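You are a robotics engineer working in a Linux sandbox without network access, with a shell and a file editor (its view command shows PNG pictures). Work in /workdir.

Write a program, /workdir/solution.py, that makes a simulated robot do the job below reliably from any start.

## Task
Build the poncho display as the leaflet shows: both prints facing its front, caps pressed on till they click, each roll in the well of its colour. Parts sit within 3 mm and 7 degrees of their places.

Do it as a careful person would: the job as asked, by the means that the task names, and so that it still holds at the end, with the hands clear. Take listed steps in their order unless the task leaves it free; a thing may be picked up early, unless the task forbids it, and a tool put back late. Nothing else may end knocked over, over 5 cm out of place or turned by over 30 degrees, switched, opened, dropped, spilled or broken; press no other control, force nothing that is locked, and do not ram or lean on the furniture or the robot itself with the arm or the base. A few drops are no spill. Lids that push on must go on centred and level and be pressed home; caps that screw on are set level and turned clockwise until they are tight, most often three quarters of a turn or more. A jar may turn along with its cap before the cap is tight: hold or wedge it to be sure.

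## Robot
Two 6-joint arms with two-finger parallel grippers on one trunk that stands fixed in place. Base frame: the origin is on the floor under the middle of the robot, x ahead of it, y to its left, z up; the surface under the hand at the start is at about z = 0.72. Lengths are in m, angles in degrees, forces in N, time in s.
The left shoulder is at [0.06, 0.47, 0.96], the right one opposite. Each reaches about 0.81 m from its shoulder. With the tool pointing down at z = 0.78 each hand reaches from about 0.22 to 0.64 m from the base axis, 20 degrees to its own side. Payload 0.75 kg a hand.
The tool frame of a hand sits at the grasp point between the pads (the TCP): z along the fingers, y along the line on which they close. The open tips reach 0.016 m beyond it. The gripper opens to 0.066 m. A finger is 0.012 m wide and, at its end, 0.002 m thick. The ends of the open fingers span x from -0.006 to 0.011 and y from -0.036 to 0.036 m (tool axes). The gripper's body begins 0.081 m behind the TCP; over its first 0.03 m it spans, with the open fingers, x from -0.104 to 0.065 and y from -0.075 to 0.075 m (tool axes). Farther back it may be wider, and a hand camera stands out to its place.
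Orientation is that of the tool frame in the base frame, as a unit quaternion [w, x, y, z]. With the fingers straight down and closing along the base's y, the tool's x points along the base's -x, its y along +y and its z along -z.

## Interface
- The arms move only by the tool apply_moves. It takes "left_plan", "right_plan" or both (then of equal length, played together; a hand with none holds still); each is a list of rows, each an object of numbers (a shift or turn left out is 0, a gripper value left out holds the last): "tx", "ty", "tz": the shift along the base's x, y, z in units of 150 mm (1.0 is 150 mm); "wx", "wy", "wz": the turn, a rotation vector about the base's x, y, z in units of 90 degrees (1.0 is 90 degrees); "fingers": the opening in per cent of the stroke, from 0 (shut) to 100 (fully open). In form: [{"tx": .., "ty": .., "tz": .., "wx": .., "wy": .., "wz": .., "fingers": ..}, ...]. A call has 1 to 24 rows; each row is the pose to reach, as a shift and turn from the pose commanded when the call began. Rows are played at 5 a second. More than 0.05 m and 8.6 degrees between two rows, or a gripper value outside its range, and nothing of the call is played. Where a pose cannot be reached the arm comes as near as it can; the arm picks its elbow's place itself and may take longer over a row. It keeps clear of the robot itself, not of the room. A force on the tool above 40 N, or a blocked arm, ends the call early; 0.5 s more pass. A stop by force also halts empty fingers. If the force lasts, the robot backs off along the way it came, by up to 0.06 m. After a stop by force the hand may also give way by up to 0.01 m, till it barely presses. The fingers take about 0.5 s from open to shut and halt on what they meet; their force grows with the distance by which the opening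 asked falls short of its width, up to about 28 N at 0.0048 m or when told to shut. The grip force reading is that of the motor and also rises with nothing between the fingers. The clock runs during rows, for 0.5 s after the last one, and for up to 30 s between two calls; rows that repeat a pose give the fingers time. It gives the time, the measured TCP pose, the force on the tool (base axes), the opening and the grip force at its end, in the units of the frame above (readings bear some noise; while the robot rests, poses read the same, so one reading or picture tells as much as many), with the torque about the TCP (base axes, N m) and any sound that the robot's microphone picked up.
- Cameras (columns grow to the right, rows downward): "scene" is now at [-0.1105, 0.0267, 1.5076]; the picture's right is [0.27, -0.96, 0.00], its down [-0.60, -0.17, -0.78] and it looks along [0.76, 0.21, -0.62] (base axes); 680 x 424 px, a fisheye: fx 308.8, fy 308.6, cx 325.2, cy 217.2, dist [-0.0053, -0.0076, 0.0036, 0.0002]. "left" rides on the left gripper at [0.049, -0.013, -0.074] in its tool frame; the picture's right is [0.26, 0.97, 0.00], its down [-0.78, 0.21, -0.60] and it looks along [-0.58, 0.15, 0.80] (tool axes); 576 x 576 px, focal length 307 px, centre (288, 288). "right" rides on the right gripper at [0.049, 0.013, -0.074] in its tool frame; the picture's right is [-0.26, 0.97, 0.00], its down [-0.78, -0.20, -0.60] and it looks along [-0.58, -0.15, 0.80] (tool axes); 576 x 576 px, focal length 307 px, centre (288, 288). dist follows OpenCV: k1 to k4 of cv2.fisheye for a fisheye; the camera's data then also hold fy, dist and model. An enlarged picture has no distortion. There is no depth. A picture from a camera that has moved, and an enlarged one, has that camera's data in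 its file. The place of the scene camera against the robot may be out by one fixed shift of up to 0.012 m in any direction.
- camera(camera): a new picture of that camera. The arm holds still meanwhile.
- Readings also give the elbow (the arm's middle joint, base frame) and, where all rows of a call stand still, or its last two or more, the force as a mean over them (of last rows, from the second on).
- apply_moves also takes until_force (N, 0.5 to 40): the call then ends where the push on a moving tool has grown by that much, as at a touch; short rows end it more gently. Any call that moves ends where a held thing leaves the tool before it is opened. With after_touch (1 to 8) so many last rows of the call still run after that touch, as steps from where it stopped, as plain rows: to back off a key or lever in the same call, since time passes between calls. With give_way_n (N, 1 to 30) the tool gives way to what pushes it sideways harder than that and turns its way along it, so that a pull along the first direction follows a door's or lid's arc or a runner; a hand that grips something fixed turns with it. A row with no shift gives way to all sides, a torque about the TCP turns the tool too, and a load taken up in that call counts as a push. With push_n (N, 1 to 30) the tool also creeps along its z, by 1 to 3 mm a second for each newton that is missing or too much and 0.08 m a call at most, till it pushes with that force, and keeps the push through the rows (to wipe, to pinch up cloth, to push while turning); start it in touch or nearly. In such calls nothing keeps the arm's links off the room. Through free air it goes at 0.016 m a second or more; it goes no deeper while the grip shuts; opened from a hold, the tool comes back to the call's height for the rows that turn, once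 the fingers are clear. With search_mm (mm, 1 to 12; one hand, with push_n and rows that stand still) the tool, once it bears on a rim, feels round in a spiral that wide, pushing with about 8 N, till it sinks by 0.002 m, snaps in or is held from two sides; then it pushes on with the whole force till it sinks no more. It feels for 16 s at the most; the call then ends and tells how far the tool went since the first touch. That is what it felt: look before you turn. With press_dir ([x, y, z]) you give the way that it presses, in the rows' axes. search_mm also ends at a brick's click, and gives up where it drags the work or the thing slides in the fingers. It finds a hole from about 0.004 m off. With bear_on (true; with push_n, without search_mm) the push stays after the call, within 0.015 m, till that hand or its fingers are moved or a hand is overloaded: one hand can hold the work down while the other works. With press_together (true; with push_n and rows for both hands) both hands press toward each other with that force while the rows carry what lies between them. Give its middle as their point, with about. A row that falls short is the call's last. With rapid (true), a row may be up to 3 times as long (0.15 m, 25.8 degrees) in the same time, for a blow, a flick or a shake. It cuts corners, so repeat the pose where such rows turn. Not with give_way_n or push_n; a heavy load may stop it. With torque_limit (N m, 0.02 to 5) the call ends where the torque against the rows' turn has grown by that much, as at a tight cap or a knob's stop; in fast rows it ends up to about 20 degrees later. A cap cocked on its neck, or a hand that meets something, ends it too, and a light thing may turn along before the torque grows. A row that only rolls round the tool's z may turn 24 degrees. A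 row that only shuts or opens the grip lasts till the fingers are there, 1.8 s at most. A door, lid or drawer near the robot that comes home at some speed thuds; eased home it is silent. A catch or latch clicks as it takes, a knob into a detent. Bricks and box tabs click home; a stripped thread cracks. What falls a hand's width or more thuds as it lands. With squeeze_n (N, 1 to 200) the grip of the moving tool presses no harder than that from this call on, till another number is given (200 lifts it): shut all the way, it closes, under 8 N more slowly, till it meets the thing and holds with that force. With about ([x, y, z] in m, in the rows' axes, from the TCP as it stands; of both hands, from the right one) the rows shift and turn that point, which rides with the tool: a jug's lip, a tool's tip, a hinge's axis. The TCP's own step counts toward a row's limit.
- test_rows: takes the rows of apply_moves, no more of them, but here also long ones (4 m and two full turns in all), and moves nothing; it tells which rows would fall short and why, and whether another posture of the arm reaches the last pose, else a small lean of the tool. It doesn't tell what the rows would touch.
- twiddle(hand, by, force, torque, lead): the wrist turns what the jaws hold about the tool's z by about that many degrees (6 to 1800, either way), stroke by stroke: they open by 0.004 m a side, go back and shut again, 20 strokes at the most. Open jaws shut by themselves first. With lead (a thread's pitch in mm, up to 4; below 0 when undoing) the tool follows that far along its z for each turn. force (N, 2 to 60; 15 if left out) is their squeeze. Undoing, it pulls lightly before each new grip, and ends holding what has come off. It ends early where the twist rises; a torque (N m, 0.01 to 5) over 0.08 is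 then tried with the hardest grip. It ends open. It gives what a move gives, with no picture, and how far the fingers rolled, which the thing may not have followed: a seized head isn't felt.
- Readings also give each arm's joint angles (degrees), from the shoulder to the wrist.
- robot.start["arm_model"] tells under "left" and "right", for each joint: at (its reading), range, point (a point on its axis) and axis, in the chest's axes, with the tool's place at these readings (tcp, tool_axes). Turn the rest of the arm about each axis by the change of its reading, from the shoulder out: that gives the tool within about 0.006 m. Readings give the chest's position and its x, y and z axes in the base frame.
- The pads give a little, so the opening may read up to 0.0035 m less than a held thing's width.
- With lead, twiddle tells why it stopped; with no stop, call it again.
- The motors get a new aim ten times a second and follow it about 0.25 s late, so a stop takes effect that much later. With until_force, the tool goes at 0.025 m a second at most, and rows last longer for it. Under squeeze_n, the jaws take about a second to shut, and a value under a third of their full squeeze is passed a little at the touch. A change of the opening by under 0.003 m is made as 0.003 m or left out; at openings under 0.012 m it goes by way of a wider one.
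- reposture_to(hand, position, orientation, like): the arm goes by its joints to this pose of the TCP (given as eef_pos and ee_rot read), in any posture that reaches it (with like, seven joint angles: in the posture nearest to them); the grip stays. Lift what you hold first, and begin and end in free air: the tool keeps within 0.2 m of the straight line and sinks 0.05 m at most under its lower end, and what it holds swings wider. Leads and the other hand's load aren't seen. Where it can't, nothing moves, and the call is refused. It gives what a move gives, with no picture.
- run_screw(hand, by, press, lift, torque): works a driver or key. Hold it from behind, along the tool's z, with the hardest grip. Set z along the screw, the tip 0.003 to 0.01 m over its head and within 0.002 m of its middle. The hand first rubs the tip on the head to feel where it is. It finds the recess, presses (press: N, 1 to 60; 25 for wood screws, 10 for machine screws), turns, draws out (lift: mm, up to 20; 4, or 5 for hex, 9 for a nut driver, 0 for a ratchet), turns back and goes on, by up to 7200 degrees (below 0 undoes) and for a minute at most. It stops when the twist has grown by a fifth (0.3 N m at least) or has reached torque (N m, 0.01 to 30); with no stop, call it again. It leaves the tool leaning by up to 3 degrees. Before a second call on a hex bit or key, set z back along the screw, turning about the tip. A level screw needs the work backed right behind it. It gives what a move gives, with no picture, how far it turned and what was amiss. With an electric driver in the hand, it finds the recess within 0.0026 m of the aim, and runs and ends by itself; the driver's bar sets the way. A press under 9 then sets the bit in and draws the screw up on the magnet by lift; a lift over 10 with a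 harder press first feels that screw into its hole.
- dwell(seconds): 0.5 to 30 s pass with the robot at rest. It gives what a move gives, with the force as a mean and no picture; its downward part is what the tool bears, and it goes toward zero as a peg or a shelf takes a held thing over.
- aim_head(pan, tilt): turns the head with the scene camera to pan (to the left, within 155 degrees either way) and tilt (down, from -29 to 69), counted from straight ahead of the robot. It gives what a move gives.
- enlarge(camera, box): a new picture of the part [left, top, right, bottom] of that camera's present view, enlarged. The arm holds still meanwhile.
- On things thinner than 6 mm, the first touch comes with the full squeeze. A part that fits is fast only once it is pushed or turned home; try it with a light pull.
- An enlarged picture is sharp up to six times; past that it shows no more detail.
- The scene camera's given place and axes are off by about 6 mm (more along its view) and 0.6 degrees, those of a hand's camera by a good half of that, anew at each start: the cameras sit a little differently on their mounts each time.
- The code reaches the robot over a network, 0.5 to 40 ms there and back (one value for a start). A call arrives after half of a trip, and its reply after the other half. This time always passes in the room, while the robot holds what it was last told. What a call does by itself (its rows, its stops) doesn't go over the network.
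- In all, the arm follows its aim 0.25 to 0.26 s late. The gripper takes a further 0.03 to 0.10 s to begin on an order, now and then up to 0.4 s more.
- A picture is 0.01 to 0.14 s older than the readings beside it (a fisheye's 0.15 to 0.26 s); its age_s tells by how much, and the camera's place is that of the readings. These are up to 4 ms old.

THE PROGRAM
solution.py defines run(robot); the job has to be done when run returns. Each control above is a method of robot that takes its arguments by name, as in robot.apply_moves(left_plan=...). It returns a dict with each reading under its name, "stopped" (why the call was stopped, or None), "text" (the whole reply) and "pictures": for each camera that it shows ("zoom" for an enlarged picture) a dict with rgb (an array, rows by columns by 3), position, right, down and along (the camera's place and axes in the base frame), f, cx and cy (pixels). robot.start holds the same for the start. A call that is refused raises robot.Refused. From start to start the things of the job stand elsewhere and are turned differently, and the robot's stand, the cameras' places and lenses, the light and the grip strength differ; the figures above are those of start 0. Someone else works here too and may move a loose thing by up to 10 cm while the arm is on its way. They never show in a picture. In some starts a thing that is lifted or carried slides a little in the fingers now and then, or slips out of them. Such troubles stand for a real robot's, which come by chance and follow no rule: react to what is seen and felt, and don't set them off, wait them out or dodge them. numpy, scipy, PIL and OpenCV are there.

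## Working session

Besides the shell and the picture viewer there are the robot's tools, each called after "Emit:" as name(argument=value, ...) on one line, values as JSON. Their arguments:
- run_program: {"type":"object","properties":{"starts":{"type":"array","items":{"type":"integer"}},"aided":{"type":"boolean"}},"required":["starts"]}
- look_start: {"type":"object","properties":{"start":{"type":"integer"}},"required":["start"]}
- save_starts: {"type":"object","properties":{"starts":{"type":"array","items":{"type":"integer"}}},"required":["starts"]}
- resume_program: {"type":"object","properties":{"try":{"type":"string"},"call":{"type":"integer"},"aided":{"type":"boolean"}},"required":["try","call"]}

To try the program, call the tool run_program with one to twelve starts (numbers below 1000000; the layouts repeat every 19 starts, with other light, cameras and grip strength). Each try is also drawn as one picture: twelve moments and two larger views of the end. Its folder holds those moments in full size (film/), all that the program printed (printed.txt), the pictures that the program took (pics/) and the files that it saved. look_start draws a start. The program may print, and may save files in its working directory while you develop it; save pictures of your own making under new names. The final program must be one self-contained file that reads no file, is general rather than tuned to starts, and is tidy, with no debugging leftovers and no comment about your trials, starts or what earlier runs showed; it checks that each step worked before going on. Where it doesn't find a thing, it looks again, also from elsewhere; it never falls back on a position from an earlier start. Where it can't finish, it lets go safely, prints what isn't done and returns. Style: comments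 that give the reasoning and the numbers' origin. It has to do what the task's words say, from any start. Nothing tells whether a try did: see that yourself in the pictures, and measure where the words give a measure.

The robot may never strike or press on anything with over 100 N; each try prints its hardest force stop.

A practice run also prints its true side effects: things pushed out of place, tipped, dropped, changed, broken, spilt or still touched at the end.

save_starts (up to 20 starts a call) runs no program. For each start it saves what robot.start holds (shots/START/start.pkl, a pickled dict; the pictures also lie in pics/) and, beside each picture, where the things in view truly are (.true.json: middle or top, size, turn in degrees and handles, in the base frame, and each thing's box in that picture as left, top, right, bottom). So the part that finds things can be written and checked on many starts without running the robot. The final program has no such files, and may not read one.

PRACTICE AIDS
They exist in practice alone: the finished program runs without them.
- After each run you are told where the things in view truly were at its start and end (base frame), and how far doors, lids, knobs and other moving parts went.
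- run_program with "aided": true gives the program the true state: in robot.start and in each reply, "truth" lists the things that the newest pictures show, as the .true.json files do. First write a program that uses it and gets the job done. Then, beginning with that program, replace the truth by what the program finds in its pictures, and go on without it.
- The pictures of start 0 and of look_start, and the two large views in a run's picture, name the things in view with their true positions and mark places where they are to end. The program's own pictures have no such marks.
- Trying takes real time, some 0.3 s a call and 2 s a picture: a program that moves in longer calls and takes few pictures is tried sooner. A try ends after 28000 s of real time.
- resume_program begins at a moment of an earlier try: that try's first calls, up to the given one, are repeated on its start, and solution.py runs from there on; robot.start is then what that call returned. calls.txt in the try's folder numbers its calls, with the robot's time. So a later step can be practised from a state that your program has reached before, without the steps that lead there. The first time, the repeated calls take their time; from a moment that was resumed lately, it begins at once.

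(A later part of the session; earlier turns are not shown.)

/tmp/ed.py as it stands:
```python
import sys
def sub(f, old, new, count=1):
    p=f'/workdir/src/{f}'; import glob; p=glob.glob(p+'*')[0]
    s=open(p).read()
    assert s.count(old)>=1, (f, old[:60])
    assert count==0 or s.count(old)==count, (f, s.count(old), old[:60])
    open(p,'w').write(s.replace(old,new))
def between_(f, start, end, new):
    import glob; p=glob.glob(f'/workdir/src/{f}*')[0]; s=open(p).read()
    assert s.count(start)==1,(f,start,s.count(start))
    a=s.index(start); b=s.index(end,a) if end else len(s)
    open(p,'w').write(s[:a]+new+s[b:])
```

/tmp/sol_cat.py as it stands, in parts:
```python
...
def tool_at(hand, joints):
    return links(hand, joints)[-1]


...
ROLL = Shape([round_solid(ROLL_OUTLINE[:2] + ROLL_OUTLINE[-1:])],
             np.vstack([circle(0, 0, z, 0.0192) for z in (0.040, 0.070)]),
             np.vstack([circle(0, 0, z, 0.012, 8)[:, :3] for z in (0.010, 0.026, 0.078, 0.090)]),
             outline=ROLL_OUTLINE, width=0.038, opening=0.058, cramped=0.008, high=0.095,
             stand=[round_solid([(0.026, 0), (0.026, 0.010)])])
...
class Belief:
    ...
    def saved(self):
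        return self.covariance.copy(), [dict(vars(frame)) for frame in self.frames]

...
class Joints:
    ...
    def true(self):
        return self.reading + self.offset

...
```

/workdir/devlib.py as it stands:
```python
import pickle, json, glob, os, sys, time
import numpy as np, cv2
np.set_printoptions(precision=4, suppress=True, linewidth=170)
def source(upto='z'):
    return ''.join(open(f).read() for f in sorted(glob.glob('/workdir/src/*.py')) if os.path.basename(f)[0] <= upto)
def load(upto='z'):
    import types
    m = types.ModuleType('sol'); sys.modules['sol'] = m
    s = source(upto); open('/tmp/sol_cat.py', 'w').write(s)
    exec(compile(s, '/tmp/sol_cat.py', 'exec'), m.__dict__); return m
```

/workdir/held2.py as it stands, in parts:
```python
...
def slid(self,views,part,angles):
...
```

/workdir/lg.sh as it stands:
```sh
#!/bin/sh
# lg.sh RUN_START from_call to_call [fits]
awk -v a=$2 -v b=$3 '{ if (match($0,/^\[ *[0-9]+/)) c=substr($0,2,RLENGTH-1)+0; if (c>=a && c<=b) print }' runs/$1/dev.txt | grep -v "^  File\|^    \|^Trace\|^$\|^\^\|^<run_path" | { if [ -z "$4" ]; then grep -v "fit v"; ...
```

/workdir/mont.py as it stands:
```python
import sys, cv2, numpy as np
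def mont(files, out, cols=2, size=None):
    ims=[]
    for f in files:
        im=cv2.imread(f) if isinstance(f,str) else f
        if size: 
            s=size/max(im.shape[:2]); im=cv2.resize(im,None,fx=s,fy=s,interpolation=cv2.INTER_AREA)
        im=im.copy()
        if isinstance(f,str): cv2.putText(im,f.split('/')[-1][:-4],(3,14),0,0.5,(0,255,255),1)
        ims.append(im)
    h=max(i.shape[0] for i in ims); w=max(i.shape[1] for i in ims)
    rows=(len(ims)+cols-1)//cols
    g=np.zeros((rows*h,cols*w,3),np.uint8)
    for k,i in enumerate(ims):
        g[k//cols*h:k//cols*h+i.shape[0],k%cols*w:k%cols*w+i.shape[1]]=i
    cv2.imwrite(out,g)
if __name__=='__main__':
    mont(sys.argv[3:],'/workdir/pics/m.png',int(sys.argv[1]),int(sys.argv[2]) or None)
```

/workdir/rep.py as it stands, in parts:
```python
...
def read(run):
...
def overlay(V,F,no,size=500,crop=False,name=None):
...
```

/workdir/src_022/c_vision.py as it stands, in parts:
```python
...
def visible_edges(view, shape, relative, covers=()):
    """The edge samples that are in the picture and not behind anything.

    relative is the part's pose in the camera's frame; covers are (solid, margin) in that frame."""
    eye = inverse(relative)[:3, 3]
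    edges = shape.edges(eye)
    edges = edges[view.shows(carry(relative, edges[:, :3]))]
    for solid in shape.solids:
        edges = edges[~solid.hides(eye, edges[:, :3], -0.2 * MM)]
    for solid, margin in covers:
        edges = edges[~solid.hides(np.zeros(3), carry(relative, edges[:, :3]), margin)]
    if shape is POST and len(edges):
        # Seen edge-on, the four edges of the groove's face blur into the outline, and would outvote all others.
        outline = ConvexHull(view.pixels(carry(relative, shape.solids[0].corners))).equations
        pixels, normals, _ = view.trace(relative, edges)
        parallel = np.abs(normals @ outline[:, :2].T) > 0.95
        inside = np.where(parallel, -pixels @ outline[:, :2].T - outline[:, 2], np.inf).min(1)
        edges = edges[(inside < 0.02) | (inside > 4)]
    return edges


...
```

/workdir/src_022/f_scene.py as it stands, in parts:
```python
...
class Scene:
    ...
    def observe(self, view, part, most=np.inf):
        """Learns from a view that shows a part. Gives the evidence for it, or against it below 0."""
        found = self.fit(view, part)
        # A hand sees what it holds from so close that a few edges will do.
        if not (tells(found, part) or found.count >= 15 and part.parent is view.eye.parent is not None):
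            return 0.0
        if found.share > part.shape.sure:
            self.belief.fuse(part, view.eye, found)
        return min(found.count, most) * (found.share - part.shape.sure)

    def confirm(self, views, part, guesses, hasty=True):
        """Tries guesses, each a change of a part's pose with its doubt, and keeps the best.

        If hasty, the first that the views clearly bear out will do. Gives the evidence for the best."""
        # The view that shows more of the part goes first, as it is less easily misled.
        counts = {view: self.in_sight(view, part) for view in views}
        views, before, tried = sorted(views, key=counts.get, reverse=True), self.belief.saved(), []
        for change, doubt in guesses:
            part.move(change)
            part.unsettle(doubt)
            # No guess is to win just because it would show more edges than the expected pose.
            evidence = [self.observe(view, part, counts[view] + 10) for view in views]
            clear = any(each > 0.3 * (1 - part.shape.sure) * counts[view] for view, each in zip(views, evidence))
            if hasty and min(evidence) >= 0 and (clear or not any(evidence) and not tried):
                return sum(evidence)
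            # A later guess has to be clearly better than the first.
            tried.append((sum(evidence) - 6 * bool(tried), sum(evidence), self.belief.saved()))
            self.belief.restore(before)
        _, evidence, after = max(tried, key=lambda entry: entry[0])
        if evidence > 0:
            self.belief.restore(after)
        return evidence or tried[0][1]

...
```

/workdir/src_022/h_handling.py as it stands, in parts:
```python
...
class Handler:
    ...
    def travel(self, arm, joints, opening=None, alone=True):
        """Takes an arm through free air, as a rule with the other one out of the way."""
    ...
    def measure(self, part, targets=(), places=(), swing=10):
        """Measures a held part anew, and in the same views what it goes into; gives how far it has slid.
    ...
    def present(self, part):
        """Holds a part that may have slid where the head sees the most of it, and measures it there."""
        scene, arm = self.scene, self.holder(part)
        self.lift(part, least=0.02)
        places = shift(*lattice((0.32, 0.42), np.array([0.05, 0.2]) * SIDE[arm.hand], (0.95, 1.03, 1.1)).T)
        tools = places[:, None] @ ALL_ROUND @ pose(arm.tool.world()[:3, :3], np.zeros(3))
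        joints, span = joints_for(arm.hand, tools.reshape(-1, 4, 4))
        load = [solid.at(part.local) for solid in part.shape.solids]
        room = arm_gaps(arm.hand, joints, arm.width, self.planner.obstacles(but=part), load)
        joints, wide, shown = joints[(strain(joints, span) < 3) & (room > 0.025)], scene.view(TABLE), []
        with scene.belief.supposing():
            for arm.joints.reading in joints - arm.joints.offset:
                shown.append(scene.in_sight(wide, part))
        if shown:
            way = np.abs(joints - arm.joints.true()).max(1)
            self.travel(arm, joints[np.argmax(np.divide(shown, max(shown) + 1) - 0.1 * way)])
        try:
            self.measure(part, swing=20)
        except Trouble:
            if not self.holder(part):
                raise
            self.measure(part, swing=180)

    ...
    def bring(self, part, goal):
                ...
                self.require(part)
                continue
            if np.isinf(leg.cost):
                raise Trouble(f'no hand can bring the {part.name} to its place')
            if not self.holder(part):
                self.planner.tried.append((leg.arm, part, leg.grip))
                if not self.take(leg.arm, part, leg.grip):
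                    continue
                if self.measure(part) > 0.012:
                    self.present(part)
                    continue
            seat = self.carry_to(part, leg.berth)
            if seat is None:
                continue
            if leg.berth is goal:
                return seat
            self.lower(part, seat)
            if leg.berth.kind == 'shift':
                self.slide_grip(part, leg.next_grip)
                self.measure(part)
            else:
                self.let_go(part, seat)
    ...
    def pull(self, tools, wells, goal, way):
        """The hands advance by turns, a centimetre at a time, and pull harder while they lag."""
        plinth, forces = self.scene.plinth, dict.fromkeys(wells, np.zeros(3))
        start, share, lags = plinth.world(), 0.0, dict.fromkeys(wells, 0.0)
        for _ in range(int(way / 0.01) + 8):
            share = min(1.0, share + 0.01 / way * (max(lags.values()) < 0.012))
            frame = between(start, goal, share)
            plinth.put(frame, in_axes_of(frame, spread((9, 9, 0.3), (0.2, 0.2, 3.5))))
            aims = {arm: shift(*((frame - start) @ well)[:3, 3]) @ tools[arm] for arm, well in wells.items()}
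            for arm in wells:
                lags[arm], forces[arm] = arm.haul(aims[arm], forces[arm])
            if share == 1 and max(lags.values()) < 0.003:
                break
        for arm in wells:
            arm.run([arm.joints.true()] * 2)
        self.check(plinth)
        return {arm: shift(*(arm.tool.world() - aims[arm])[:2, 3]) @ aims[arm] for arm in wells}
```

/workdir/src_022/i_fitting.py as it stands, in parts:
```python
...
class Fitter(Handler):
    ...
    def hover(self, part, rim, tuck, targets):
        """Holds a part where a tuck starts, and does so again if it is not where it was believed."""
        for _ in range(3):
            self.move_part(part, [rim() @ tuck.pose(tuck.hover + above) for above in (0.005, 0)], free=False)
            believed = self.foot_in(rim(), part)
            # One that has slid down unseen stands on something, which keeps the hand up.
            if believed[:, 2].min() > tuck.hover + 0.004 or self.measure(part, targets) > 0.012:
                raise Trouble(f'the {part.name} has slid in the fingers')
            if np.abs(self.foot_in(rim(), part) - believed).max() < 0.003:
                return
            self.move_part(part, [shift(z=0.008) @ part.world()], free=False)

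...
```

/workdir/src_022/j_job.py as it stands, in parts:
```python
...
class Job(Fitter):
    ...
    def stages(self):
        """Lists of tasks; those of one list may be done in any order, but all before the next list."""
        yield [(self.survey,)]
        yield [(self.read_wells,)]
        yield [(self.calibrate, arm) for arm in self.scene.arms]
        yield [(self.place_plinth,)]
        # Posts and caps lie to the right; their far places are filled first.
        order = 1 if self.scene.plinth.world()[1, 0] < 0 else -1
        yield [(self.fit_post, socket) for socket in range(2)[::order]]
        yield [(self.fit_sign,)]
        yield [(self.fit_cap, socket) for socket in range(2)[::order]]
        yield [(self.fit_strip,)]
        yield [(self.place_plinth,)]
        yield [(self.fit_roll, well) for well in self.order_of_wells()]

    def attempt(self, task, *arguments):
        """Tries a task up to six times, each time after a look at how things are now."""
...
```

View /workdir/pics/m.png

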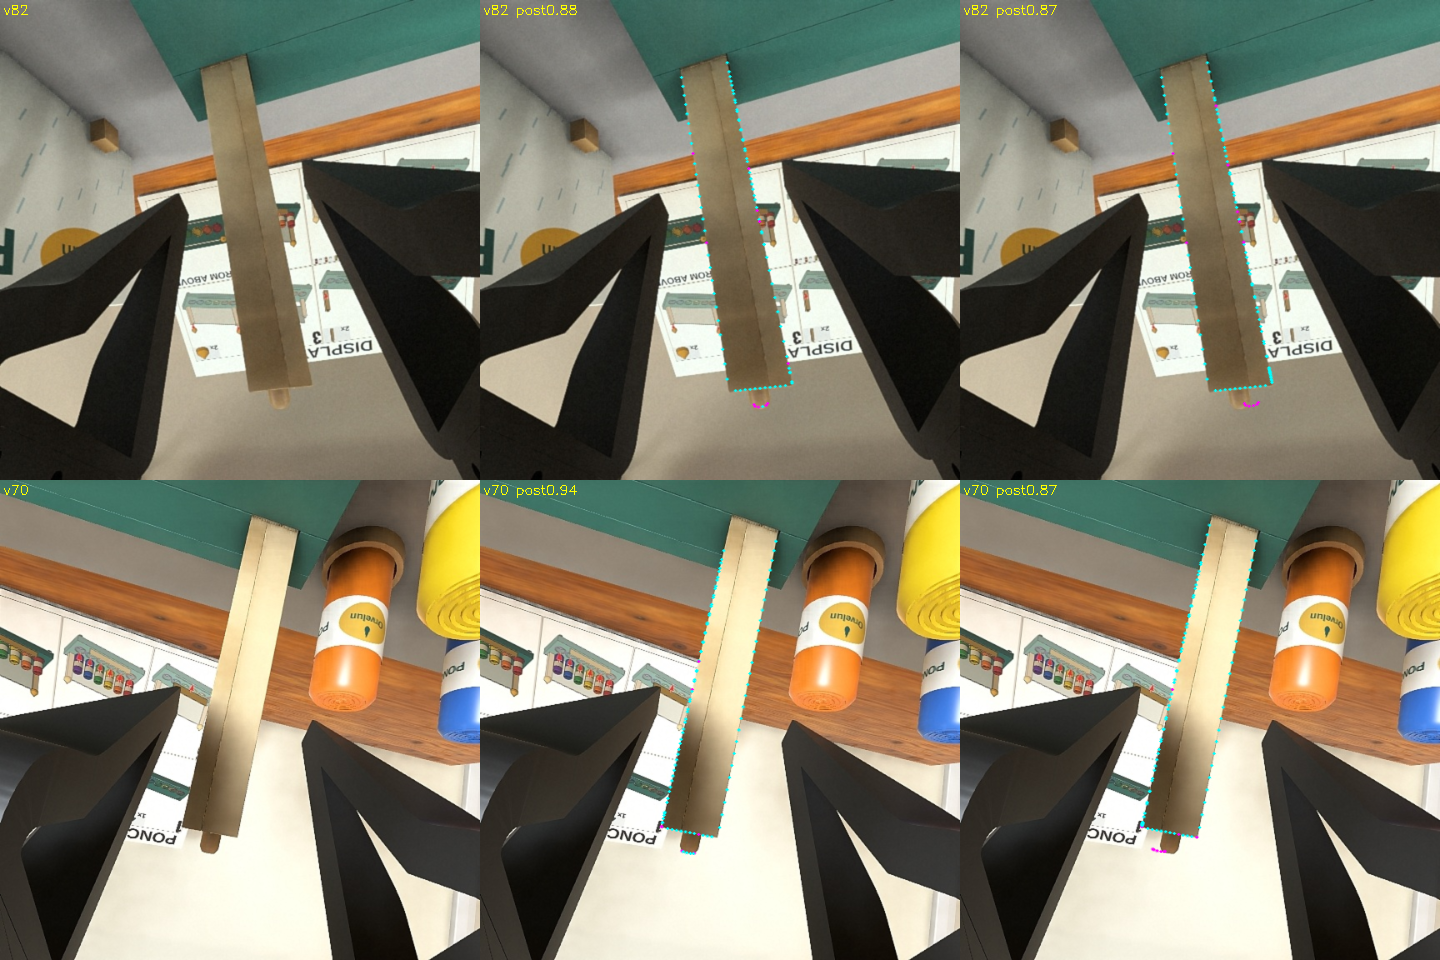

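```bash
cd /workdir; for s in 137 125; do echo == $s; n=$(grep -n "is not where it should" runs/022_start$s/dev.txt | tail -1 | cut -d: -f1); sed -n "$((n-48)),$((n+30))p" runs/022_start$s/dev.txt | grep -E "SITS|HEIGHT|CONFIRM|LEG|GRIP|FIND|fit v.* cap|text" | cut -c1-130 | tail -24; done
```

```text
== 137
[226   367s]    fit v94 s cap n=19 share=0.20 d=[ 31.9 -14.5   0.3  -0.2   0.8  -0. ] 0.1s
[226   367s] CONFIRM cap -29 0.5s cpu
[227   369s] GRIP right 66 -> 66.1 0.0s cpu
[232   378s]    fit v96 s cap n=90 share=0.03 d=[ 5.1 -3.   0.1  0.  -0.  -0. ] 0.1s
[232   378s]    fit v96 s cap n=88 share=0.17 d=[16.1  7.8  0.   0.1  0.1  0. ] 0.1s
[232   378s] CONFIRM cap -29 0.2s cpu
[234   378s]    fit v98 s cap n=88 share=0.97 d=[-0.4  0.6  0.  -0.1 -0.  -0. ] 0.1s
[234   378s]    fit v98 s cap n=88 share=0.97 d=[ 4.  -2.1  0.1 -0.1  0.  -0. ] 0.0s
[234   378s]    fit v98 s cap n=88 share=0.97 d=[ 8.4 -3.1  0.2 -0.1  0.  -0. ] 0.0s
[234   378s]    fit v98 s cap n=88 share=0.97 d=[-2.6  4.7 -0.  -0.1 -0.   0. ] 0.1s
[234   378s]    fit v98 s cap n=88 share=0.97 d=[-0.   0.   0.  -0.1 -0.  -0. ] 0.0s
[234   378s] FIND cap at [0.455, -0.324, 0.729] yaw -0 tilt 0 0.8s cpu
[234   378s] SITS cap False [ 458.5  -94.5 -178.5   -0.1    0.2   88.5] 0.0s cpu
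[234   378s] LEG cap cost 7.5 right rest [x3 z19 lean10 head150 rolled] -> [x-0 z21 lean20 head0] 0.3s cpu
[237   383s]    fit v100 s cap n=88 share=0.95 d=[ 0.3  0.2  0.  -0.2  0.  -0. ] 0.1s
[237   383s]    fit v99 r cap n=63 share=0.98 d=[-0.1  0.5  0.4  0.   0.  -0. ] 0.1s
[237   383s] CONFIRM cap 70 0.2s cpu
[239   387s] GRIP right 0 -> 29.9 0.0s cpu
[242   389s]    fit v101 r cap n=72 share=0.85 d=[-0.4  0.4  0.4 -0.2  0.1 -0. ] 0.5s
[242   389s]    fit v102 s cap n=54 share=0.85 d=[-0.1 -0.   0.  -0.2 -0.2 -0. ] 0.2s
[242   389s]    fit v101 r cap n=72 share=0.85 d=[0.2 0.1 0.2 1.9 3.5 0. ] 0.2s
[242   389s]    fit v102 s cap n=54 share=0.85 d=[-0.1 -0.   0.  -0.3 -0.1  0. ] 0.0s
[242   389s]    fit v101 r cap n=72 share=0.85 d=[-0.3  0.3  4.2 -3.1 -5.  -0. ] 0.2s
[242   389s]    fit v102 s cap n=54 share=0.86 d=[-0.1 -0.   0.  -0.3 -0.1 -0. ] 0.0s
== 125
[200   313s]    fit v84 s cap n=74 share=0.07 d=[-1.3  4.7 -0.  -0.7  0.4 -0. ] 0.1s
[200   313s]    fit v83 r cap n=56 share=0.08 d=[ 5.1 24.3 -0.2  0.6  0.6  0. ] 0.1s
[200   313s] CONFIRM cap -59 0.5s cpu
[201   315s] GRIP right 66 -> 66.0 0.0s cpu
[204   317s] CONFIRM plinth 27 0.2s cpu
[207   324s]    fit v87 s cap n=74 share=0.09 d=[-2.2  3.5 -0.1 -0.1  0.   0. ] 0.1s
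[207   324s]    fit v87 s cap n=69 share=0.17 d=[24.   5.9  0.   0.   0.1  0. ] 0.1s
[207   324s] CONFIRM cap -23 0.3s cpu
[209   324s]    fit v89 s cap n=89 share=0.94 d=[ 0.7  0.3  0.  -0.   0.1 -0. ] 0.1s
[209   324s]    fit v89 s cap n=89 share=0.94 d=[ 4.8 -0.5  0.1 -0.   0.1 -0. ] 0.1s
[209   324s]    fit v89 s cap n=89 share=0.94 d=[-5.4  3.2 -0.1 -0.   0.1  0. ] 0.1s
[209   324s]    fit v89 s cap n=89 share=0.94 d=[ 4.7 -5.5  0.1 -0.   0.1 -0. ] 0.0s
[209   324s]    fit v89 s cap n=89 share=0.94 d=[ 0.1 -0.  -0.  -0.   0.1 -0. ] 0.1s
[209   324s] FIND cap at [0.399, -0.278, 0.729] yaw -0 tilt 0 0.7s cpu
[209   324s] SITS cap False [ 399.3  -36.2 -178.8   -0.2    0.3   85. ] 0.0s cpu
[209   324s] LEG cap cost 5.2 right home [x-3 z22 lean40 head-30] 0.4s cpu
[212   330s]    fit v90 r cap n=85 share=0.84 d=[-1.2  1.3 -0.1  0.  -0.   0. ] 0.1s
[212   330s]    fit v91 s cap n=0 share=0.00 d=[0. 0. 0. 0. 0. 0.] 0.0s
[212   330s] CONFIRM cap 29 0.2s cpu
[214   334s] GRIP right 0 -> 29.7 0.0s cpu
[217   336s]    fit v92 r cap n=82 share=0.77 d=[ 0.2 -0.8  0.2 -0.1  0.1  0. ] 0.3s
[217   336s]    fit v93 s cap n=0 share=0.00 d=[0. 0. 0. 0. 0. 0.] 0.0s
[217   336s]    fit v92 r cap n=82 share=0.77 d=[ 0.2 -0.8  0.2 -0.1  0.1  0. ] 0.2s
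[217   336s]    fit v93 s cap n=0 share=0.00 d=[0. 0. 0. 0. 0. 0.] 0.0s
```

```bash
cd /workdir; for s in 132 133 128; do echo == $s; grep -E "CONFIRM (sign|strip).*grip|Trouble:|HEIGHT_OVER (sign|strip)" runs/022_start$s/dev.txt | cut -c1-130 | uniq -f3 | awk '/Trouble/{print; next} /CONFIRM/{print}' | head -16; done
```

```text
== 132
<run_path>.Trouble: the post does not sit right
[285   438s] CONFIRM sign 181 grip [x69 z119 lean55 head180 rolled] [-57.5  -0.6 124.4] 2.7s cpu
[291   455s] CONFIRM sign 175 grip [x73 z122 lean51 head-180 rolled] [-48.4   0.5 133.5] 1.1s cpu
<run_path>.Trouble: the sign has slid in the fingers
[299   465s] CONFIRM sign 175 grip [x73 z122 lean51 head-180 rolled] [-48.2   0.3 134.1] 1.1s cpu
[303   472s] CONFIRM sign 185 grip [x73 z123 lean51 head-180 rolled] [-48.5   0.5 134.2] 1.0s cpu
[307   481s] CONFIRM sign 170 grip [x73 z123 lean51 head-180 rolled] [-48.8   0.3 134.5] 1.2s cpu
[311   488s] CONFIRM sign 148 grip [x73 z123 lean51 head-180 rolled] [-48.8   0.5 134.4] 0.9s cpu
<run_path>.Trouble: stopped in row 4 (left hand): the held thing left the tool; the commanded pose is now the measured one
[415   641s] CONFIRM strip 110 grip [x1 z33 lean0 head-114 rolled] [ 0.5  0.  32.9] 1.5s cpu
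[419   649s] CONFIRM strip 86 grip [x1 z33 lean0 head-113 rolled] [ 0.5  0.1 32.7] 0.9s cpu
[423   658s] CONFIRM strip 67 grip [x1 z32 lean1 head-130 rolled] [ 0.6  0.1 32.3] 1.3s cpu
[427   663s] CONFIRM strip 65 grip [x1 z32 lean1 head-123 rolled] [ 0.6  0.5 32. ] 1.0s cpu
== 133
[172   261s] CONFIRM sign 160 grip [x1 z121 lean11 head1 rolled] [-23.7   0.2 118.3] 2.4s cpu
[175   269s] CONFIRM sign 120 grip [x-0 z121 lean11 head0 rolled] [-22.7  -0.1 118.9] 1.1s cpu
[182   281s] CONFIRM sign 124 grip [x-45 z120 lean33 head0 rolled] [-28.2   0.2 125.5] 2.6s cpu
<run_path>.Trouble: the sign has slid in the fingers
[193   305s] CONFIRM sign 156 grip [x-44 z120 lean33 head-0 rolled] [-28.4  -0.1 124.7] 1.3s cpu
<run_path>.Trouble: the sign has slid in the fingers
[203   321s] CONFIRM sign 153 grip [x-44 z120 lean33 head-0 rolled] [-28.7  -0.2 124.5] 1.1s cpu
[207   328s] CONFIRM sign 158 grip [x-44 z120 lean33 head-0 rolled] [-28.8  -0.2 124.6] 1.0s cpu
[211   336s] CONFIRM sign 146 grip [x-45 z120 lean33 head-0 rolled] [-28.7  -0.1 124.7] 1.0s cpu
[215   344s] CONFIRM sign 52 grip [x-44 z121 lean34 head-1 rolled] [-30.1  -0.9 125.4] 1.1s cpu
[315   490s] CONFIRM strip 95 grip [x1 z33 lean1 head-94] [-0.9 -0.2 32.5] 1.5s cpu
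[319   500s] CONFIRM strip 45 grip [x1 z32 lean0 head-32 rolled] [-1.1 -0.  32.2] 0.9s cpu
[327   516s] CONFIRM strip 104 grip [x-52 z35 lean55 head0 rolled] [ 1.6  0.1 62.7] 1.6s cpu
[332   529s] CONFIRM strip 97 grip [x-53 z34 lean55 head0 rolled] [ 2.5 -0.  63.3] 1.1s cpu
[336   539s] CONFIRM strip 56 grip [x-53 z34 lean55 head0 rolled] [ 2.8  0.2 63. ] 0.7s cpu
[340   542s] CONFIRM strip 33 grip [x-53 z34 lean55 head0 rolled] [ 2.1  0.2 62.9] 0.7s cpu
== 128
[200   303s] CONFIRM sign 136 grip [x23 z119 lean0 head54 rolled] [-22.9  -0.1 119.2] 1.8s cpu
[203   310s] CONFIRM sign 173 grip [x23 z119 lean0 head104] [-22.8  -0.1 119.4] 1.0s cpu
[211   326s] CONFIRM sign 181 grip [x-67 z120 lean44 head0 rolled] [-35.1   0.2 132.5] 2.0s cpu
[215   334s] CONFIRM sign 181 grip [x-68 z120 lean44 head0 rolled] [-35.3  -0.1 133. ] 1.3s cpu
[219   343s] CONFIRM sign 172 grip [x-68 z120 lean44 head0 rolled] [-35.9  -0.1 133.3] 1.1s cpu
[223   351s] CONFIRM sign 150 grip [x-67 z120 lean44 head0 rolled] [-36.2  -0.1 133.1] 1.0s cpu
[347   547s] CONFIRM strip 98 grip [x-28 z32 lean0 head-118] [27.8  0.3 31.8] 1.3s cpu
[350   552s] CONFIRM strip 85 grip [x-27 z31 lean0 head-61 rolled] [26.7  0.1 31.4] 0.9s cpu
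[358   566s] CONFIRM strip 110 grip [x79 z33 lean44 head-179] [-34.3   0.   78.7] 1.7s cpu
[363   584s] CONFIRM strip 37 grip [x80 z34 lean44 head-180] [-33.8   0.2  79.7] 0.8s cpu
[367   593s] CONFIRM strip 7 grip [x79 z33 lean44 head-180] [-33.5   0.3  79.3] 0.7s cpu
[371   597s] CONFIRM strip 6 grip [x78 z21 lean43 head180] [-42.3   0.4  68.3] 0.7s cpu
[375   603s] CONFIRM strip 10 grip [x91 z12 lean41 head180] [-61.2   0.6  68.3] 0.9s cpu
<run_path>.Trouble: the strip has slid in the fingers
[384   615s] CONFIRM strip 88 grip [x79 z32 lean50 head180] [-25.7   0.5  80.8] 1.0s cpu
[387   622s] CONFIRM strip 95 grip [x78 z31 lean50 head180] [-26.6  -0.1  79.4] 1.0s cpu
```

```bash
cd /workdir; ./lg.sh 022_start133 182 212 | cut -c1-150; ./lg.sh 022_start128 363 392 | cut -c1-150
```

```text
[182 281s] CONFIRM sign 124 grip [x-45 z120 lean33 head0 rolled] [-28.2 0.2 125.5]
[182 281s] LEG sign cost 0.2 right home [x-45 z120 lean33 head0 rolled]
[184 294s] r move 13.2s to [0.431,-0.036,1.049] err [-0.4 -0.6 -0.1] w=4.0 F=[-12.3,-11.5,-4.6]
[185 296s] r move 2.3s to [0.431,-0.029,1.057] err [-0.8 -2.1 4.1] w=4.0 F=[13.5,11.3,6.3]
[185 296s] TROUBLE Traceback (most recent call last):
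[186 297s] GRIP right 0 -> 4.0
[187 299s] r move 1.3s to [0.43,-0.031,1.066] err [-0.1 -0.1 -4.2] w=4.0 F=[-12.0,-11.6,-9.1]
[188 299s] SITS sign False [-4. 0.8 169.1 -0.2 5. -0.5]
[189 301s] r move 2.2s to [0.43,-0.031,1.082] err [0.4 0.3 -1.5] w=4.0 F=[-5.3,-5.0,-3.7]
[191 305s] r move 4.0s to [0.42,-0.05,1.1] err [0.5 -0.8 -2.7] w=4.0 F=[5.7,3.8,-2.7]
[193 305s] CONFIRM sign 156 grip [x-44 z120 lean33 head-0 rolled] [-28.4 -0.1 124.7]
[193 305s] LEG sign cost 0.2 right home [x-44 z120 lean33 head-0 rolled]
[194 310s] r move 4.7s to [0.431,-0.036,1.048] err [-0.3 -1.4 -2.4] w=4.0 F=[0.5,-1.3,3.2]
[195 312s] r move 2.5s to [0.431,-0.028,1.057] err [-0.6 -1.1 4.1] w=4.0 F=[14.0,12.6,6.8]
[195 312s] TROUBLE Traceback (most recent call last):
[196 313s] GRIP right 0 -> 4.0
[197 314s] r move 1.4s to [0.43,-0.029,1.066] err [-0. 0.2 -1.5] w=4.0 F=[-12.8,-12.6,-8.2]
[198 314s] SITS sign False [-2.7 0.8 171.9 0. 5.1 -0.6]
[199 317s] r move 2.5s to [0.43,-0.029,1.084] err [-0.1 0.1 -0.8] w=4.0 F=[-16.3,-14.4,-11.9]
[201 321s] r move 3.9s to [0.42,-0.05,1.1] err [-0.4 0.4 -2.3] w=4.0 F=[17.5,15.7,8.4]
[203 321s] CONFIRM sign 153 grip [x-44 z120 lean33 head-0 rolled] [-28.7 -0.2 124.5]
[203 321s] LEG sign cost 0.2 right home [x-44 z120 lean33 head-0 rolled]
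[204 325s] r move 4.6s to [0.431,-0.036,1.048] err [0.2 -0.3 -0.5] w=4.0 F=[1.7,1.3,4.8]
[205 328s] r move 2.3s to [0.431,-0.028,1.057] err [0.1 -0.3 -0.5] w=4.0 F=[10.0,8.9,1.4]
[207 328s] CONFIRM sign 158 grip [x-44 z120 lean33 head-0 rolled] [-28.8 -0.2 124.6]
[207 328s] CONFIRM post 51
[207 328s] CONFIRM post 65
[211 336s] CONFIRM sign 146 grip [x-45 z120 lean33 head-0 rolled] [-28.7 -0.1 124.7]
[211 336s] CONFIRM post 45
[211 336s] CONFIRM post 53
[211 336s] HEIGHT_OVER sign -12.7 rel [-0.7 0.5 -13.7 0. 0.4 0.2]
[212 339s] r move 2.9s to [0.431,-0.036,1.017] err [-0.5 -0.6 -2.9] w=4.0 F=[14.3,12.7,1.4]
[212 339s] HEIGHT_OVER sign -4.3 rel [-1.3 0.6 -5.1 0.1 0.3 0.1]
[212 339s] HEIGHT_OVER sign -4.3 rel [-1.3 0.6 -5.1 0.1 0.3 0.1]
[212 339s] HEIGHT_OVER sign -4.3 rel [-1.3 0.6 -5.1 0.1 0.3 0.1]
[363 584s] CONFIRM strip 37 grip [x80 z34 lean44 head-180] [-33.8 0.2 79.7]
[363 584s] CONFIRM plinth 38
[367 593s] CONFIRM strip 7 grip [x79 z33 lean44 head-180] [-33.5 0.3 79.3]
[367 593s] CONFIRM plinth 33
[367 593s] HEIGHT_OVER strip -5.9 rel [-0.5 -0. -6.4 -0.1 -0.3 -0.1]
[367 593s] HEIGHT_OVER strip -5.9 rel [-0.5 -0. -6.4 -0.1 -0.3 -0.1]
[368 596s] l move 2.3s to [0.588,0.124,0.793] err [-0.2 -0.4 -1.1] w=3.9 F=[4.4,-1.5,3.2]
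[368 596s] HEIGHT_OVER strip -2.6 rel [-0.5 0. -2.9 -0.1 0.2 0.1]
[368 596s] HEIGHT_OVER strip -2.6 rel [-0.5 0. -2.9 -0.1 0.2 0.1]
[368 596s] HEIGHT_OVER strip -2.6 rel [-0.5 0. -2.9 -0.1 0.2 0.1]
[369 597s] l move 1.2s to [0.588,0.124,0.789] err [0.4 -0.2 2.1] w=3.9 F=[-18.1,5.9,5.2]
[369 597s] HEIGHT_OVER strip 0.9 rel [-0.4 -0.6 0.5 -0. 0.3 0.2]
[369 597s] HEIGHT_OVER strip 0.9 rel [-0.4 -0.6 0.5 -0. 0.3 0.2]
[369 597s] HEIGHT_OVER strip 0.9 rel [-0.4 -0.6 0.5 -0. 0.3 0.2]
[371 597s] CONFIRM strip 6 grip [x78 z21 lean43 head180] [-42.3 0.4 68.3]
[371 597s] CONFIRM plinth 26
[371 597s] HEIGHT_OVER strip 4.8 rel [1.4 -1. 2.3 -0.2 1.4 0.4]
[371 597s] HEIGHT_OVER strip 4.8 rel [1.4 -1. 2.3 -0.2 1.4 0.4]
[372 600s] l move 2.8s to [0.588,0.124,0.803] err [-0.6 -0.3 -1. ] w=3.9 F=[18.8,-9.1,-8.9]
[373 603s] l move 3.0s to [0.583,0.123,0.8] err [-2.3 -1.5 1.2] w=3.9 F=[-13.8,7.6,6.2]
[375 603s] CONFIRM strip 10 grip [x91 z12 lean41 head180] [-61.2 0.6 68.3]
[375 603s] CONFIRM plinth 28
[375 603s] TROUBLE 0,in attempt
[376 605s] GRIP left 0 -> 3.9
[377 606s] l move 1.0s to [0.581,0.122,0.801] err [0. 0. -0.3] w=3.9 F=[-5.2,3.1,3.9]
[379 606s] CONFIRM plinth 27
[379 606s] SITS strip False [-14.3 4.1 34.8 -13.9 1.8 -0.1]
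[380 609s] l move 2.5s to [0.581,0.122,0.821] err [-4.3 -2.7 -5. ] w=3.9 F=[13.6,-8.1,-10.9]
[382 615s] l move 6.6s to [0.42,0.05,0.95] err [1. -0.2 0.4] w=3.9 F=[14.4,-9.6,-1.3]
[384 615s] CONFIRM strip 88 grip [x79 z32 lean50 head180] [-25.7 0.5 80.8]
[384 615s] LEG strip cost 12.3 left shift [x79 z32 lean50 head180] -> [x80 z33 lean44 head180]
[385 622s] l move 7.1s to [0.356,0.427,0.791] err [-0.7 0.3 -0.1] w=3.9 F=[-0.3,-0.4,3.8]
[387 622s] CONFIRM strip 95 grip [x78 z31 lean50 head180] [-26.6 -0.1 79.4]
[388 626s] l move 3.7s to [0.356,0.426,0.758] err [-0.9 -1.4 3.6] w=3.9 F=[-4.4,-0.7,14.1]
[389 627s] GRIP left 10 -> 9.9
[390 629s] l move 2.0s to [0.355,0.427,0.763] err [1.1 0.8 -0.3] w=9.9 F=[7.1,2.4,-7.8]
[391 630s] GRIP left 0 -> 3.9
[392 632s] l move 2.0s to [0.356,0.427,0.793] err [-0.1 -0.5 -0.4] w=3.9 F=[7.8,1.8,-8.4]
```

```bash
cd /workdir; ./lg.sh 022_start128 367 375 f | grep -E "fit v.*strip|CONF" | cut -c1-110 | grep -v "n=0 "; python3 - <<'EOF'
from rep import *
V,F,M=read('022_start128'); nos=[n for n in V if 362<=V[n][3]<=375 and V[n][2]!='scene']; out=[]
for no in nos[1:3]:
    fs=[f for f in F if f[1]==no and f[2]=='strip']
    out+=[overlay(V,F,no,480,name='none'),overlay(V,[fs[0]],no,480),overlay(V,sorted(fs,key=lambda f:len(f[8])*(f[7]-.5))[-1:],no,480)]
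mont(out,'/workdir/pics/m.png',3)
EOF
```

```text
[367 593s] fit v146 l strip n=17 share=0.92 d=[0.4 -0. -0.3 -0.2 -0.3 0.1] 0.1s
[367 593s] fit v146 l strip n=23 share=0.91 d=[0.5 0.3 -8.6 0. -0.9 0.1] 0.1s
[367 593s] fit v147 s strip n=116 share=0.48 d=[0.2 -0.3 4.7 -0.2 2.3 -0.1] 0.1s
[367 593s] fit v146 l strip n=17 share=0.90 d=[11.7 -0. -1.9 0.2 -1.3 0.1] 0.1s
[367 593s] fit v146 l strip n=4 share=0.00 d=[0. 0. 0. 0. 0. 0.] 0.0s
[367 593s] fit v147 s strip n=140 share=0.71 d=[-5.7 -0.2 -0. 0.1 1.1 0.1] 0.2s
[367 593s] CONFIRM strip 7 grip [x79 z33 lean44 head-180] [-33.5 0.3 79.3]
[367 593s] CONFIRM plinth 33
[371 597s] fit v148 l strip n=13 share=0.99 d=[0.3 0. -0. 0.1 -0. -0. ] 0.1s
[371 597s] fit v148 l strip n=9 share=0.00 d=[0. 0. 0. 0. 0. 0.] 0.0s
[371 597s] fit v148 l strip n=4 share=0.00 d=[0. 0. 0. 0. 0. 0.] 0.0s
[371 597s] fit v149 s strip n=141 share=0.71 d=[-8.7 -0.4 0.6 0.1 0.5 0.2] 0.2s
[371 597s] fit v148 l strip n=16 share=0.92 d=[-5.3 0. -4.5 -0.1 1.1 0.1] 0.1s
[371 597s] fit v149 s strip n=120 share=0.46 d=[1.2 -0.3 -0.1 0.1 -0.6 0.1] 0.1s
[371 597s] CONFIRM strip 6 grip [x78 z21 lean43 head180] [-42.3 0.4 68.3]
[371 597s] CONFIRM plinth 26
[375 603s] fit v151 s strip n=123 share=0.45 d=[-0.3 -0.7 4. -0.1 2.1 0.3] 0.2s
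[375 603s] fit v150 l strip n=23 share=0.53 d=[-1.2 -0. 1.3 0. 0.8 -0.1] 0.1s
[375 603s] fit v151 s strip n=143 share=0.63 d=[-0.2 -0.2 0.2 0.2 0.4 0.1] 0.1s
[375 603s] fit v151 s strip n=136 share=0.45 d=[-0.4 0.6 -6.5 -0.2 0.5 -0.1] 0.1s
[375 603s] fit v150 l strip n=2 share=0.00 d=[0. 0. 0. 0. 0. 0.] 0.0s
[375 603s] fit v151 s strip n=136 share=0.64 d=[-0.1 -0.2 0.7 0.2 0.4 0.1] 0.1s
[375 603s] fit v150 l strip n=4 share=0.00 d=[0. 0. 0. 0. 0. 0.] 0.0s
[375 603s] CONFIRM strip 10 grip [x91 z12 lean41 head180] [-61.2 0.6 68.3]
[375 603s] CONFIRM plinth 28
```

View /workdir/pics/m.png

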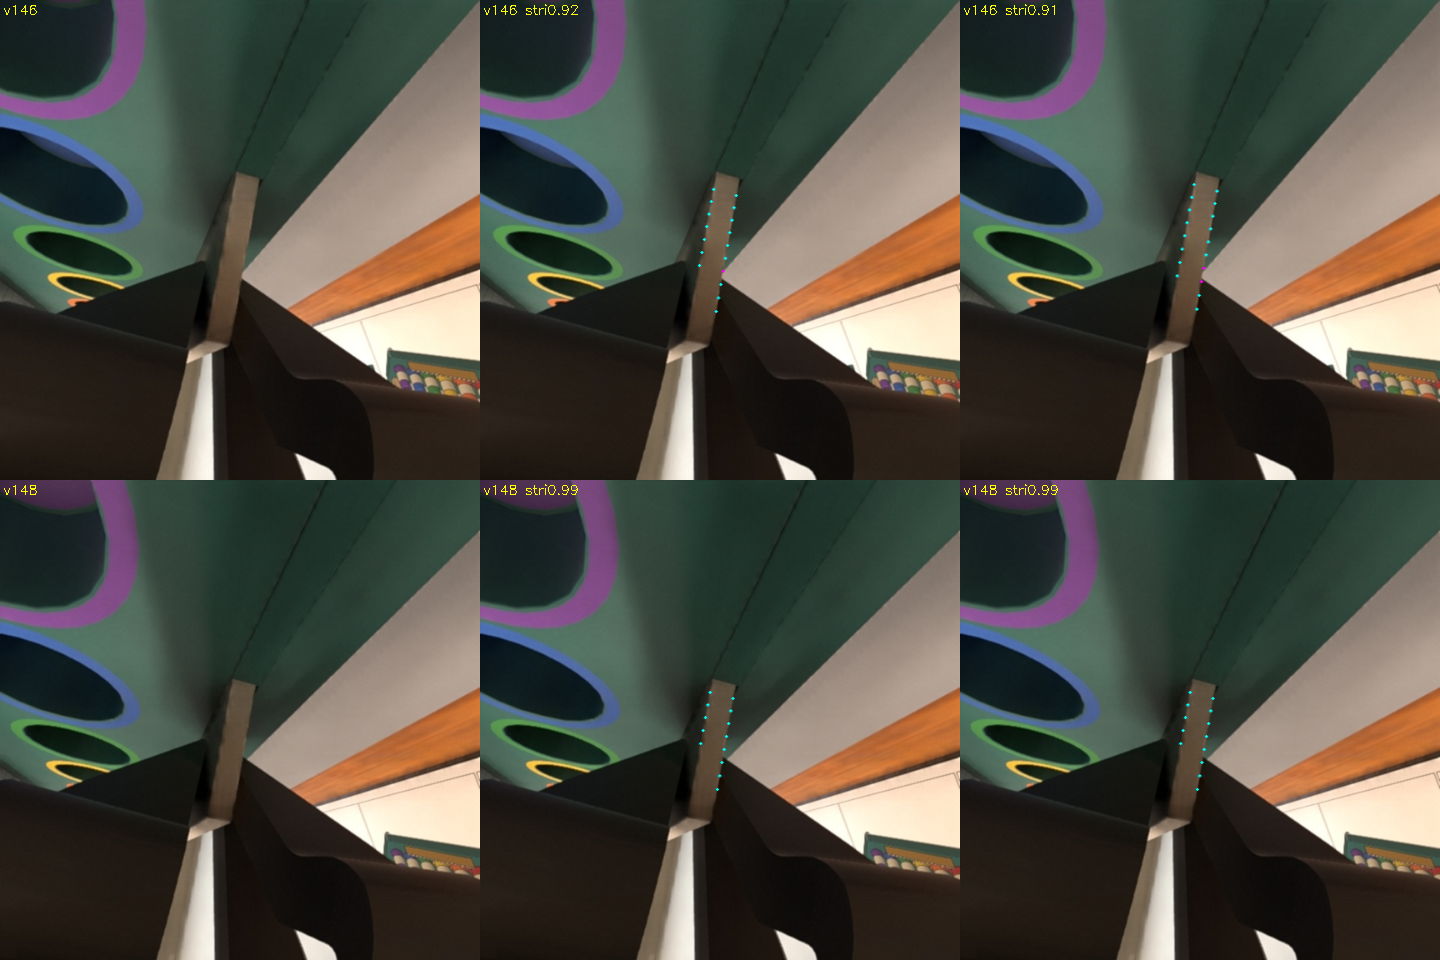

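```bash
cd /workdir; python3 - <<'EOF'
import re,glob,numpy as np
for f in sorted(glob.glob('runs/02[012]_*/dev.txt')):
    last={}; fits=[]
    for l in open(f):
        if 'GRIP' in l and ' 0 ->' not in l: last={}
        m=re.search(r'fit v(\d+) (\w) (.*) n=(\d+) share=([\d.]+)',l)
        if m: fits.append((m[2],int(m[4]),float(m[5])))
        m=re.search(r'CONFIRM (.*) (-?\d+) grip \[(.*)\] \[(.*)\]',l)
        if m:
            p=np.array(m[4].split(),float)
            if m[1] in last and np.linalg.norm(p-last[m[1]])>5:
                first=sum(n*(s-.5) for c,n,s in fits[:2] if n>=12)
                if int(m[2])-first<22: print(f[5:18],l[:12],m[1],'ev',m[2],f'first {first:.0f}',fits[:2],(p-last[m[1]]).round(0))
            last[m[1]]=p
        if 'CONFIRM' in l: fits=[]
EOF
```

```text
020_start109/ [206   318s] sign ev 147 first 145 [('s', 356, 0.84), ('r', 61, 0.9)] [ 6. -1.  2.]
020_start109/ [385   622s] strip ev 7 first 4 [('s', 122, 0.48), ('l', 17, 0.9)] [-27.   0.  10.]
020_start109/ [396   643s] strip ev 88 first 74 [('s', 144, 0.7), ('s', 236, 0.69)] [ 28.  -0. -10.]
020_start109/ [400   653s] strip ev 43 first 42 [('s', 57, 0.95), ('l', 37, 0.94)] [-2.  2.  6.]
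020_start109/ [527   847s] orange roll ev 49 first 47 [('l', 118, 0.83), ('s', 17, 0.96)] [-4. -1.  5.]
020_start46/d [179   277s] post ev 18 first 17 [('r', 38, 0.95), ('s', 6, 0.0)] [ 2. -1. 14.]
020_start46/d [200   322s] sign ev 179 first 182 [('s', 302, 0.84), ('r', 173, 0.96)] [-5.  0. -4.]
020_start71/d [379   604s] strip ev 11 first 10 [('s', 126, 0.59), ('l', 20, 0.45)] [-4.  1. -4.]
020_start71/d [388   620s] strip ev 29 first 20 [('s', 128, 0.66), ('l', 11, 0.0)] [ 0.  0. 26.]
020_start80/d [218   350s] sign ev 166 first 166 [('s', 306, 0.91), ('r', 114, 0.86)] [5. 0. 4.]
020_start80/d [386   636s] purple roll ev 48 first 54 [('r', 164, 0.79), ('s', 13, 0.99)] [-1.  0.  6.]
020_start90/d [424   689s] strip ev 20 first 24 [('s', 37, 0.94), ('l', 17, 0.96)] [-11.  -0.   6.]
020_start90/d [458   768s] strip ev 54 first 63 [('s', 118, 0.96), ('l', 19, 0.97)] [ 4. -0. -4.]
020_start90/d [462   775s] strip ev 38 first 54 [('s', 81, 0.97), ('l', 36, 0.95)] [ 5. -0. -4.]
020_start90/d [556   905s] orange roll ev 63 first 47 [('l', 117, 0.77), ('s', 34, 0.94)] [-1. -1. -6.]
020_start99/d [203   318s] sign ev 177 first 168 [('s', 307, 0.87), ('r', 113, 0.98)] [0. 0. 5.]
021_start46/d [247   402s] sign ev 187 first 186 [('s', 296, 0.89), ('r', 161, 0.94)] [-7.  1. -8.]
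022_start125/ [361   588s] yellow roll ev 36 first 29 [('r', 132, 0.72), ('s', 0, 0.0)] [-7.  0. 18.]
022_start128/ [371   597s] strip ev 6 first 6 [('l', 13, 0.99), ('s', 0, 0.0)] [ -9.   0. -11.]
022_start128/ [375   603s] strip ev 10 first -5 [('s', 123, 0.45), ('l', 23, 0.53)] [-19.   0.   0.]
022_start130/ [157   225s] post ev 25 first 16 [('l', 47, 0.85), ('s', 0, 0.0)] [-13.   0. -12.]
022_start131/ [185   292s] sign ev 52 first 45 [('s', 97, 0.86), ('r', 24, 0.94)] [-7.  1.  5.]
022_start132/ [187   257s] post ev 27 first 21 [('l', 63, 0.83), ('s', 0, 0.0)] [1. 1. 6.]
022_start132/ [291   455s] sign ev 175 first 176 [('s', 307, 0.9), ('r', 129, 0.91)] [9. 1. 9.]
022_start136/ [191   297s] sign ev 50 first 41 [('s', 99, 0.82), ('r', 28, 0.84)] [-6.  0.  4.]
022_start147/ [474   721s] strip ev 141 first 136 [('s', 164, 0.94), ('r', 134, 0.98)] [-4. -0.  5.]
```

```bash
cd /workdir; cat > /tmp/e.py <<'EOF'
import sys; sys.path.insert(0,'/tmp')
from ed import *
sub('c_', """        edges = edges[(inside < 0.02) | (inside > 4)]
""", """        lips = (np.abs(edges[:, 1]) < 0.01) & (np.abs(edges[:, 5]) > 0.5)
        edges = edges[(inside < 0.02) & ~lips | (inside > 4)]
""")
sub('f_', "found.count >= 15 and part.parent", "found.count >= 12 and part.parent")
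sub('f_', """            # A later guess has to be clearly better than the first.
            tried.append((sum(evidence) - 6 * bool(tried), sum(evidence), self.belief.saved()))
""", """            # A later guess has to be clearly better than the first; among many, one scores 10 by chance.
            handicap = 0 if not tried else 6 if hasty or sum(evidence) > 12 else np.inf
            tried.append((sum(evidence) - handicap, sum(evidence), self.belief.saved()))
""")
sub('i_', "tuck.hover + 0.004 or", "tuck.hover + 0.0055 or")
sub('h_', "for _ in range(int(way / 0.01) + 8):", "for _ in range(int(way / 0.01) + 14):")
sub('h_', """                if self.measure(part) > 0.012:
                    self.present(part)
                    continue
""", """                if self.measure(part) > 0.012:
                    # A roll's label tells from any side how far it has slid.
                    if part.shape is not ROLL:
                        self.present(part)
                    continue
""")
sub('h_', """            way = np.abs(joints - arm.joints.true()).max(1)
            self.travel(arm, joints[np.argmax(np.divide(shown, max(shown) + 1) - 0.1 * way)])
""", """            # The lower it is held, the less harm a fall would do.
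            costs = 0.1 * np.abs(joints - arm.joints.true()).max(1) + tool_at(arm.hand, joints)[:, 2, 3]
            self.travel(arm, joints[np.argmax(np.divide(shown, max(shown) + 1) - costs)])
""")
sub('j_', """        yield [(self.fit_strip,)]
        yield [(self.place_plinth,)]
""", """        yield [(self.fit_strip,)]
        # With the strip gone from the board, the plinth may come nearer still.
        self.slides = 0
        yield [(self.place_plinth,)]
""")
EOF
python3 /tmp/e.py; for s in 128 132 122 126 137 133 136 121 125 131 130 147; do echo -n "$s: "; grep -E "STEP (5|6|12|13) |HOOK left" runs/022_start$s/dev.txt | cut -c1-30 | awk '/STEP/{printf "%s ", $0; last=""} /HOOK/{k=$1$2; if(k!=last) printf "H "; last=k}' | sed 's/\[ */[/g; s/  */ /g'; echo; done
```

```text
128: [52 73s] STEP 5 place_plin H [121 152s] STEP 6 fit_post [[411 664s] STEP 12 place_pli H [465 724s] STEP 13 fit_roll 
132: [56 83s] STEP 5 place_plin H H [154 192s] STEP 6 fit_post [[431 668s] STEP 12 place_pli [432 668s] STEP 13 fit_roll 
122: [50 69s] STEP 5 place_plin H [114 144s] STEP 6 fit_post [[328 525s] STEP 12 place_pli [329 525s] STEP 13 fit_roll 
126: [55 71s] STEP 5 place_plin H [127 155s] STEP 6 fit_post [[382 602s] STEP 12 place_pli [383 602s] STEP 13 fit_roll 
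137: [53 78s] STEP 5 place_plin H [119 155s] STEP 6 fit_post [[347 556s] STEP 12 place_pli [348 556s] STEP 13 fit_roll 
133: [52 75s] STEP 5 place_plin H [112 147s] STEP 6 fit_post [[344 548s] STEP 12 place_pli H [404 617s] STEP 13 fit_roll 
136: [54 77s] STEP 5 place_plin H [113 145s] STEP 6 fit_post [[322 500s] STEP 12 place_pli [323 500s] STEP 13 fit_roll 
121: [53 76s] STEP 5 place_plin H [129 161s] STEP 6 fit_post [[345 531s] STEP 12 place_pli [347 531s] STEP 13 fit_roll 
125: [51 72s] STEP 5 place_plin H [113 145s] STEP 6 fit_post [[325 510s] STEP 12 place_pli [327 510s] STEP 13 fit_roll 
131: [50 69s] STEP 5 place_plin H [108 140s] STEP 6 fit_post [[303 489s] STEP 12 place_pli [304 489s] STEP 13 fit_roll 
130: [50 66s] STEP 5 place_plin H [114 141s] STEP 6 fit_post [[359 584s] STEP 12 place_pli [360 584s] STEP 13 fit_roll 
147: [53 76s] STEP 5 place_plin H H H H H [252 326s] STEP 6 fit_post [[502 774s] STEP 12 place_pli [503 774s] STEP 13 fit_roll 
```

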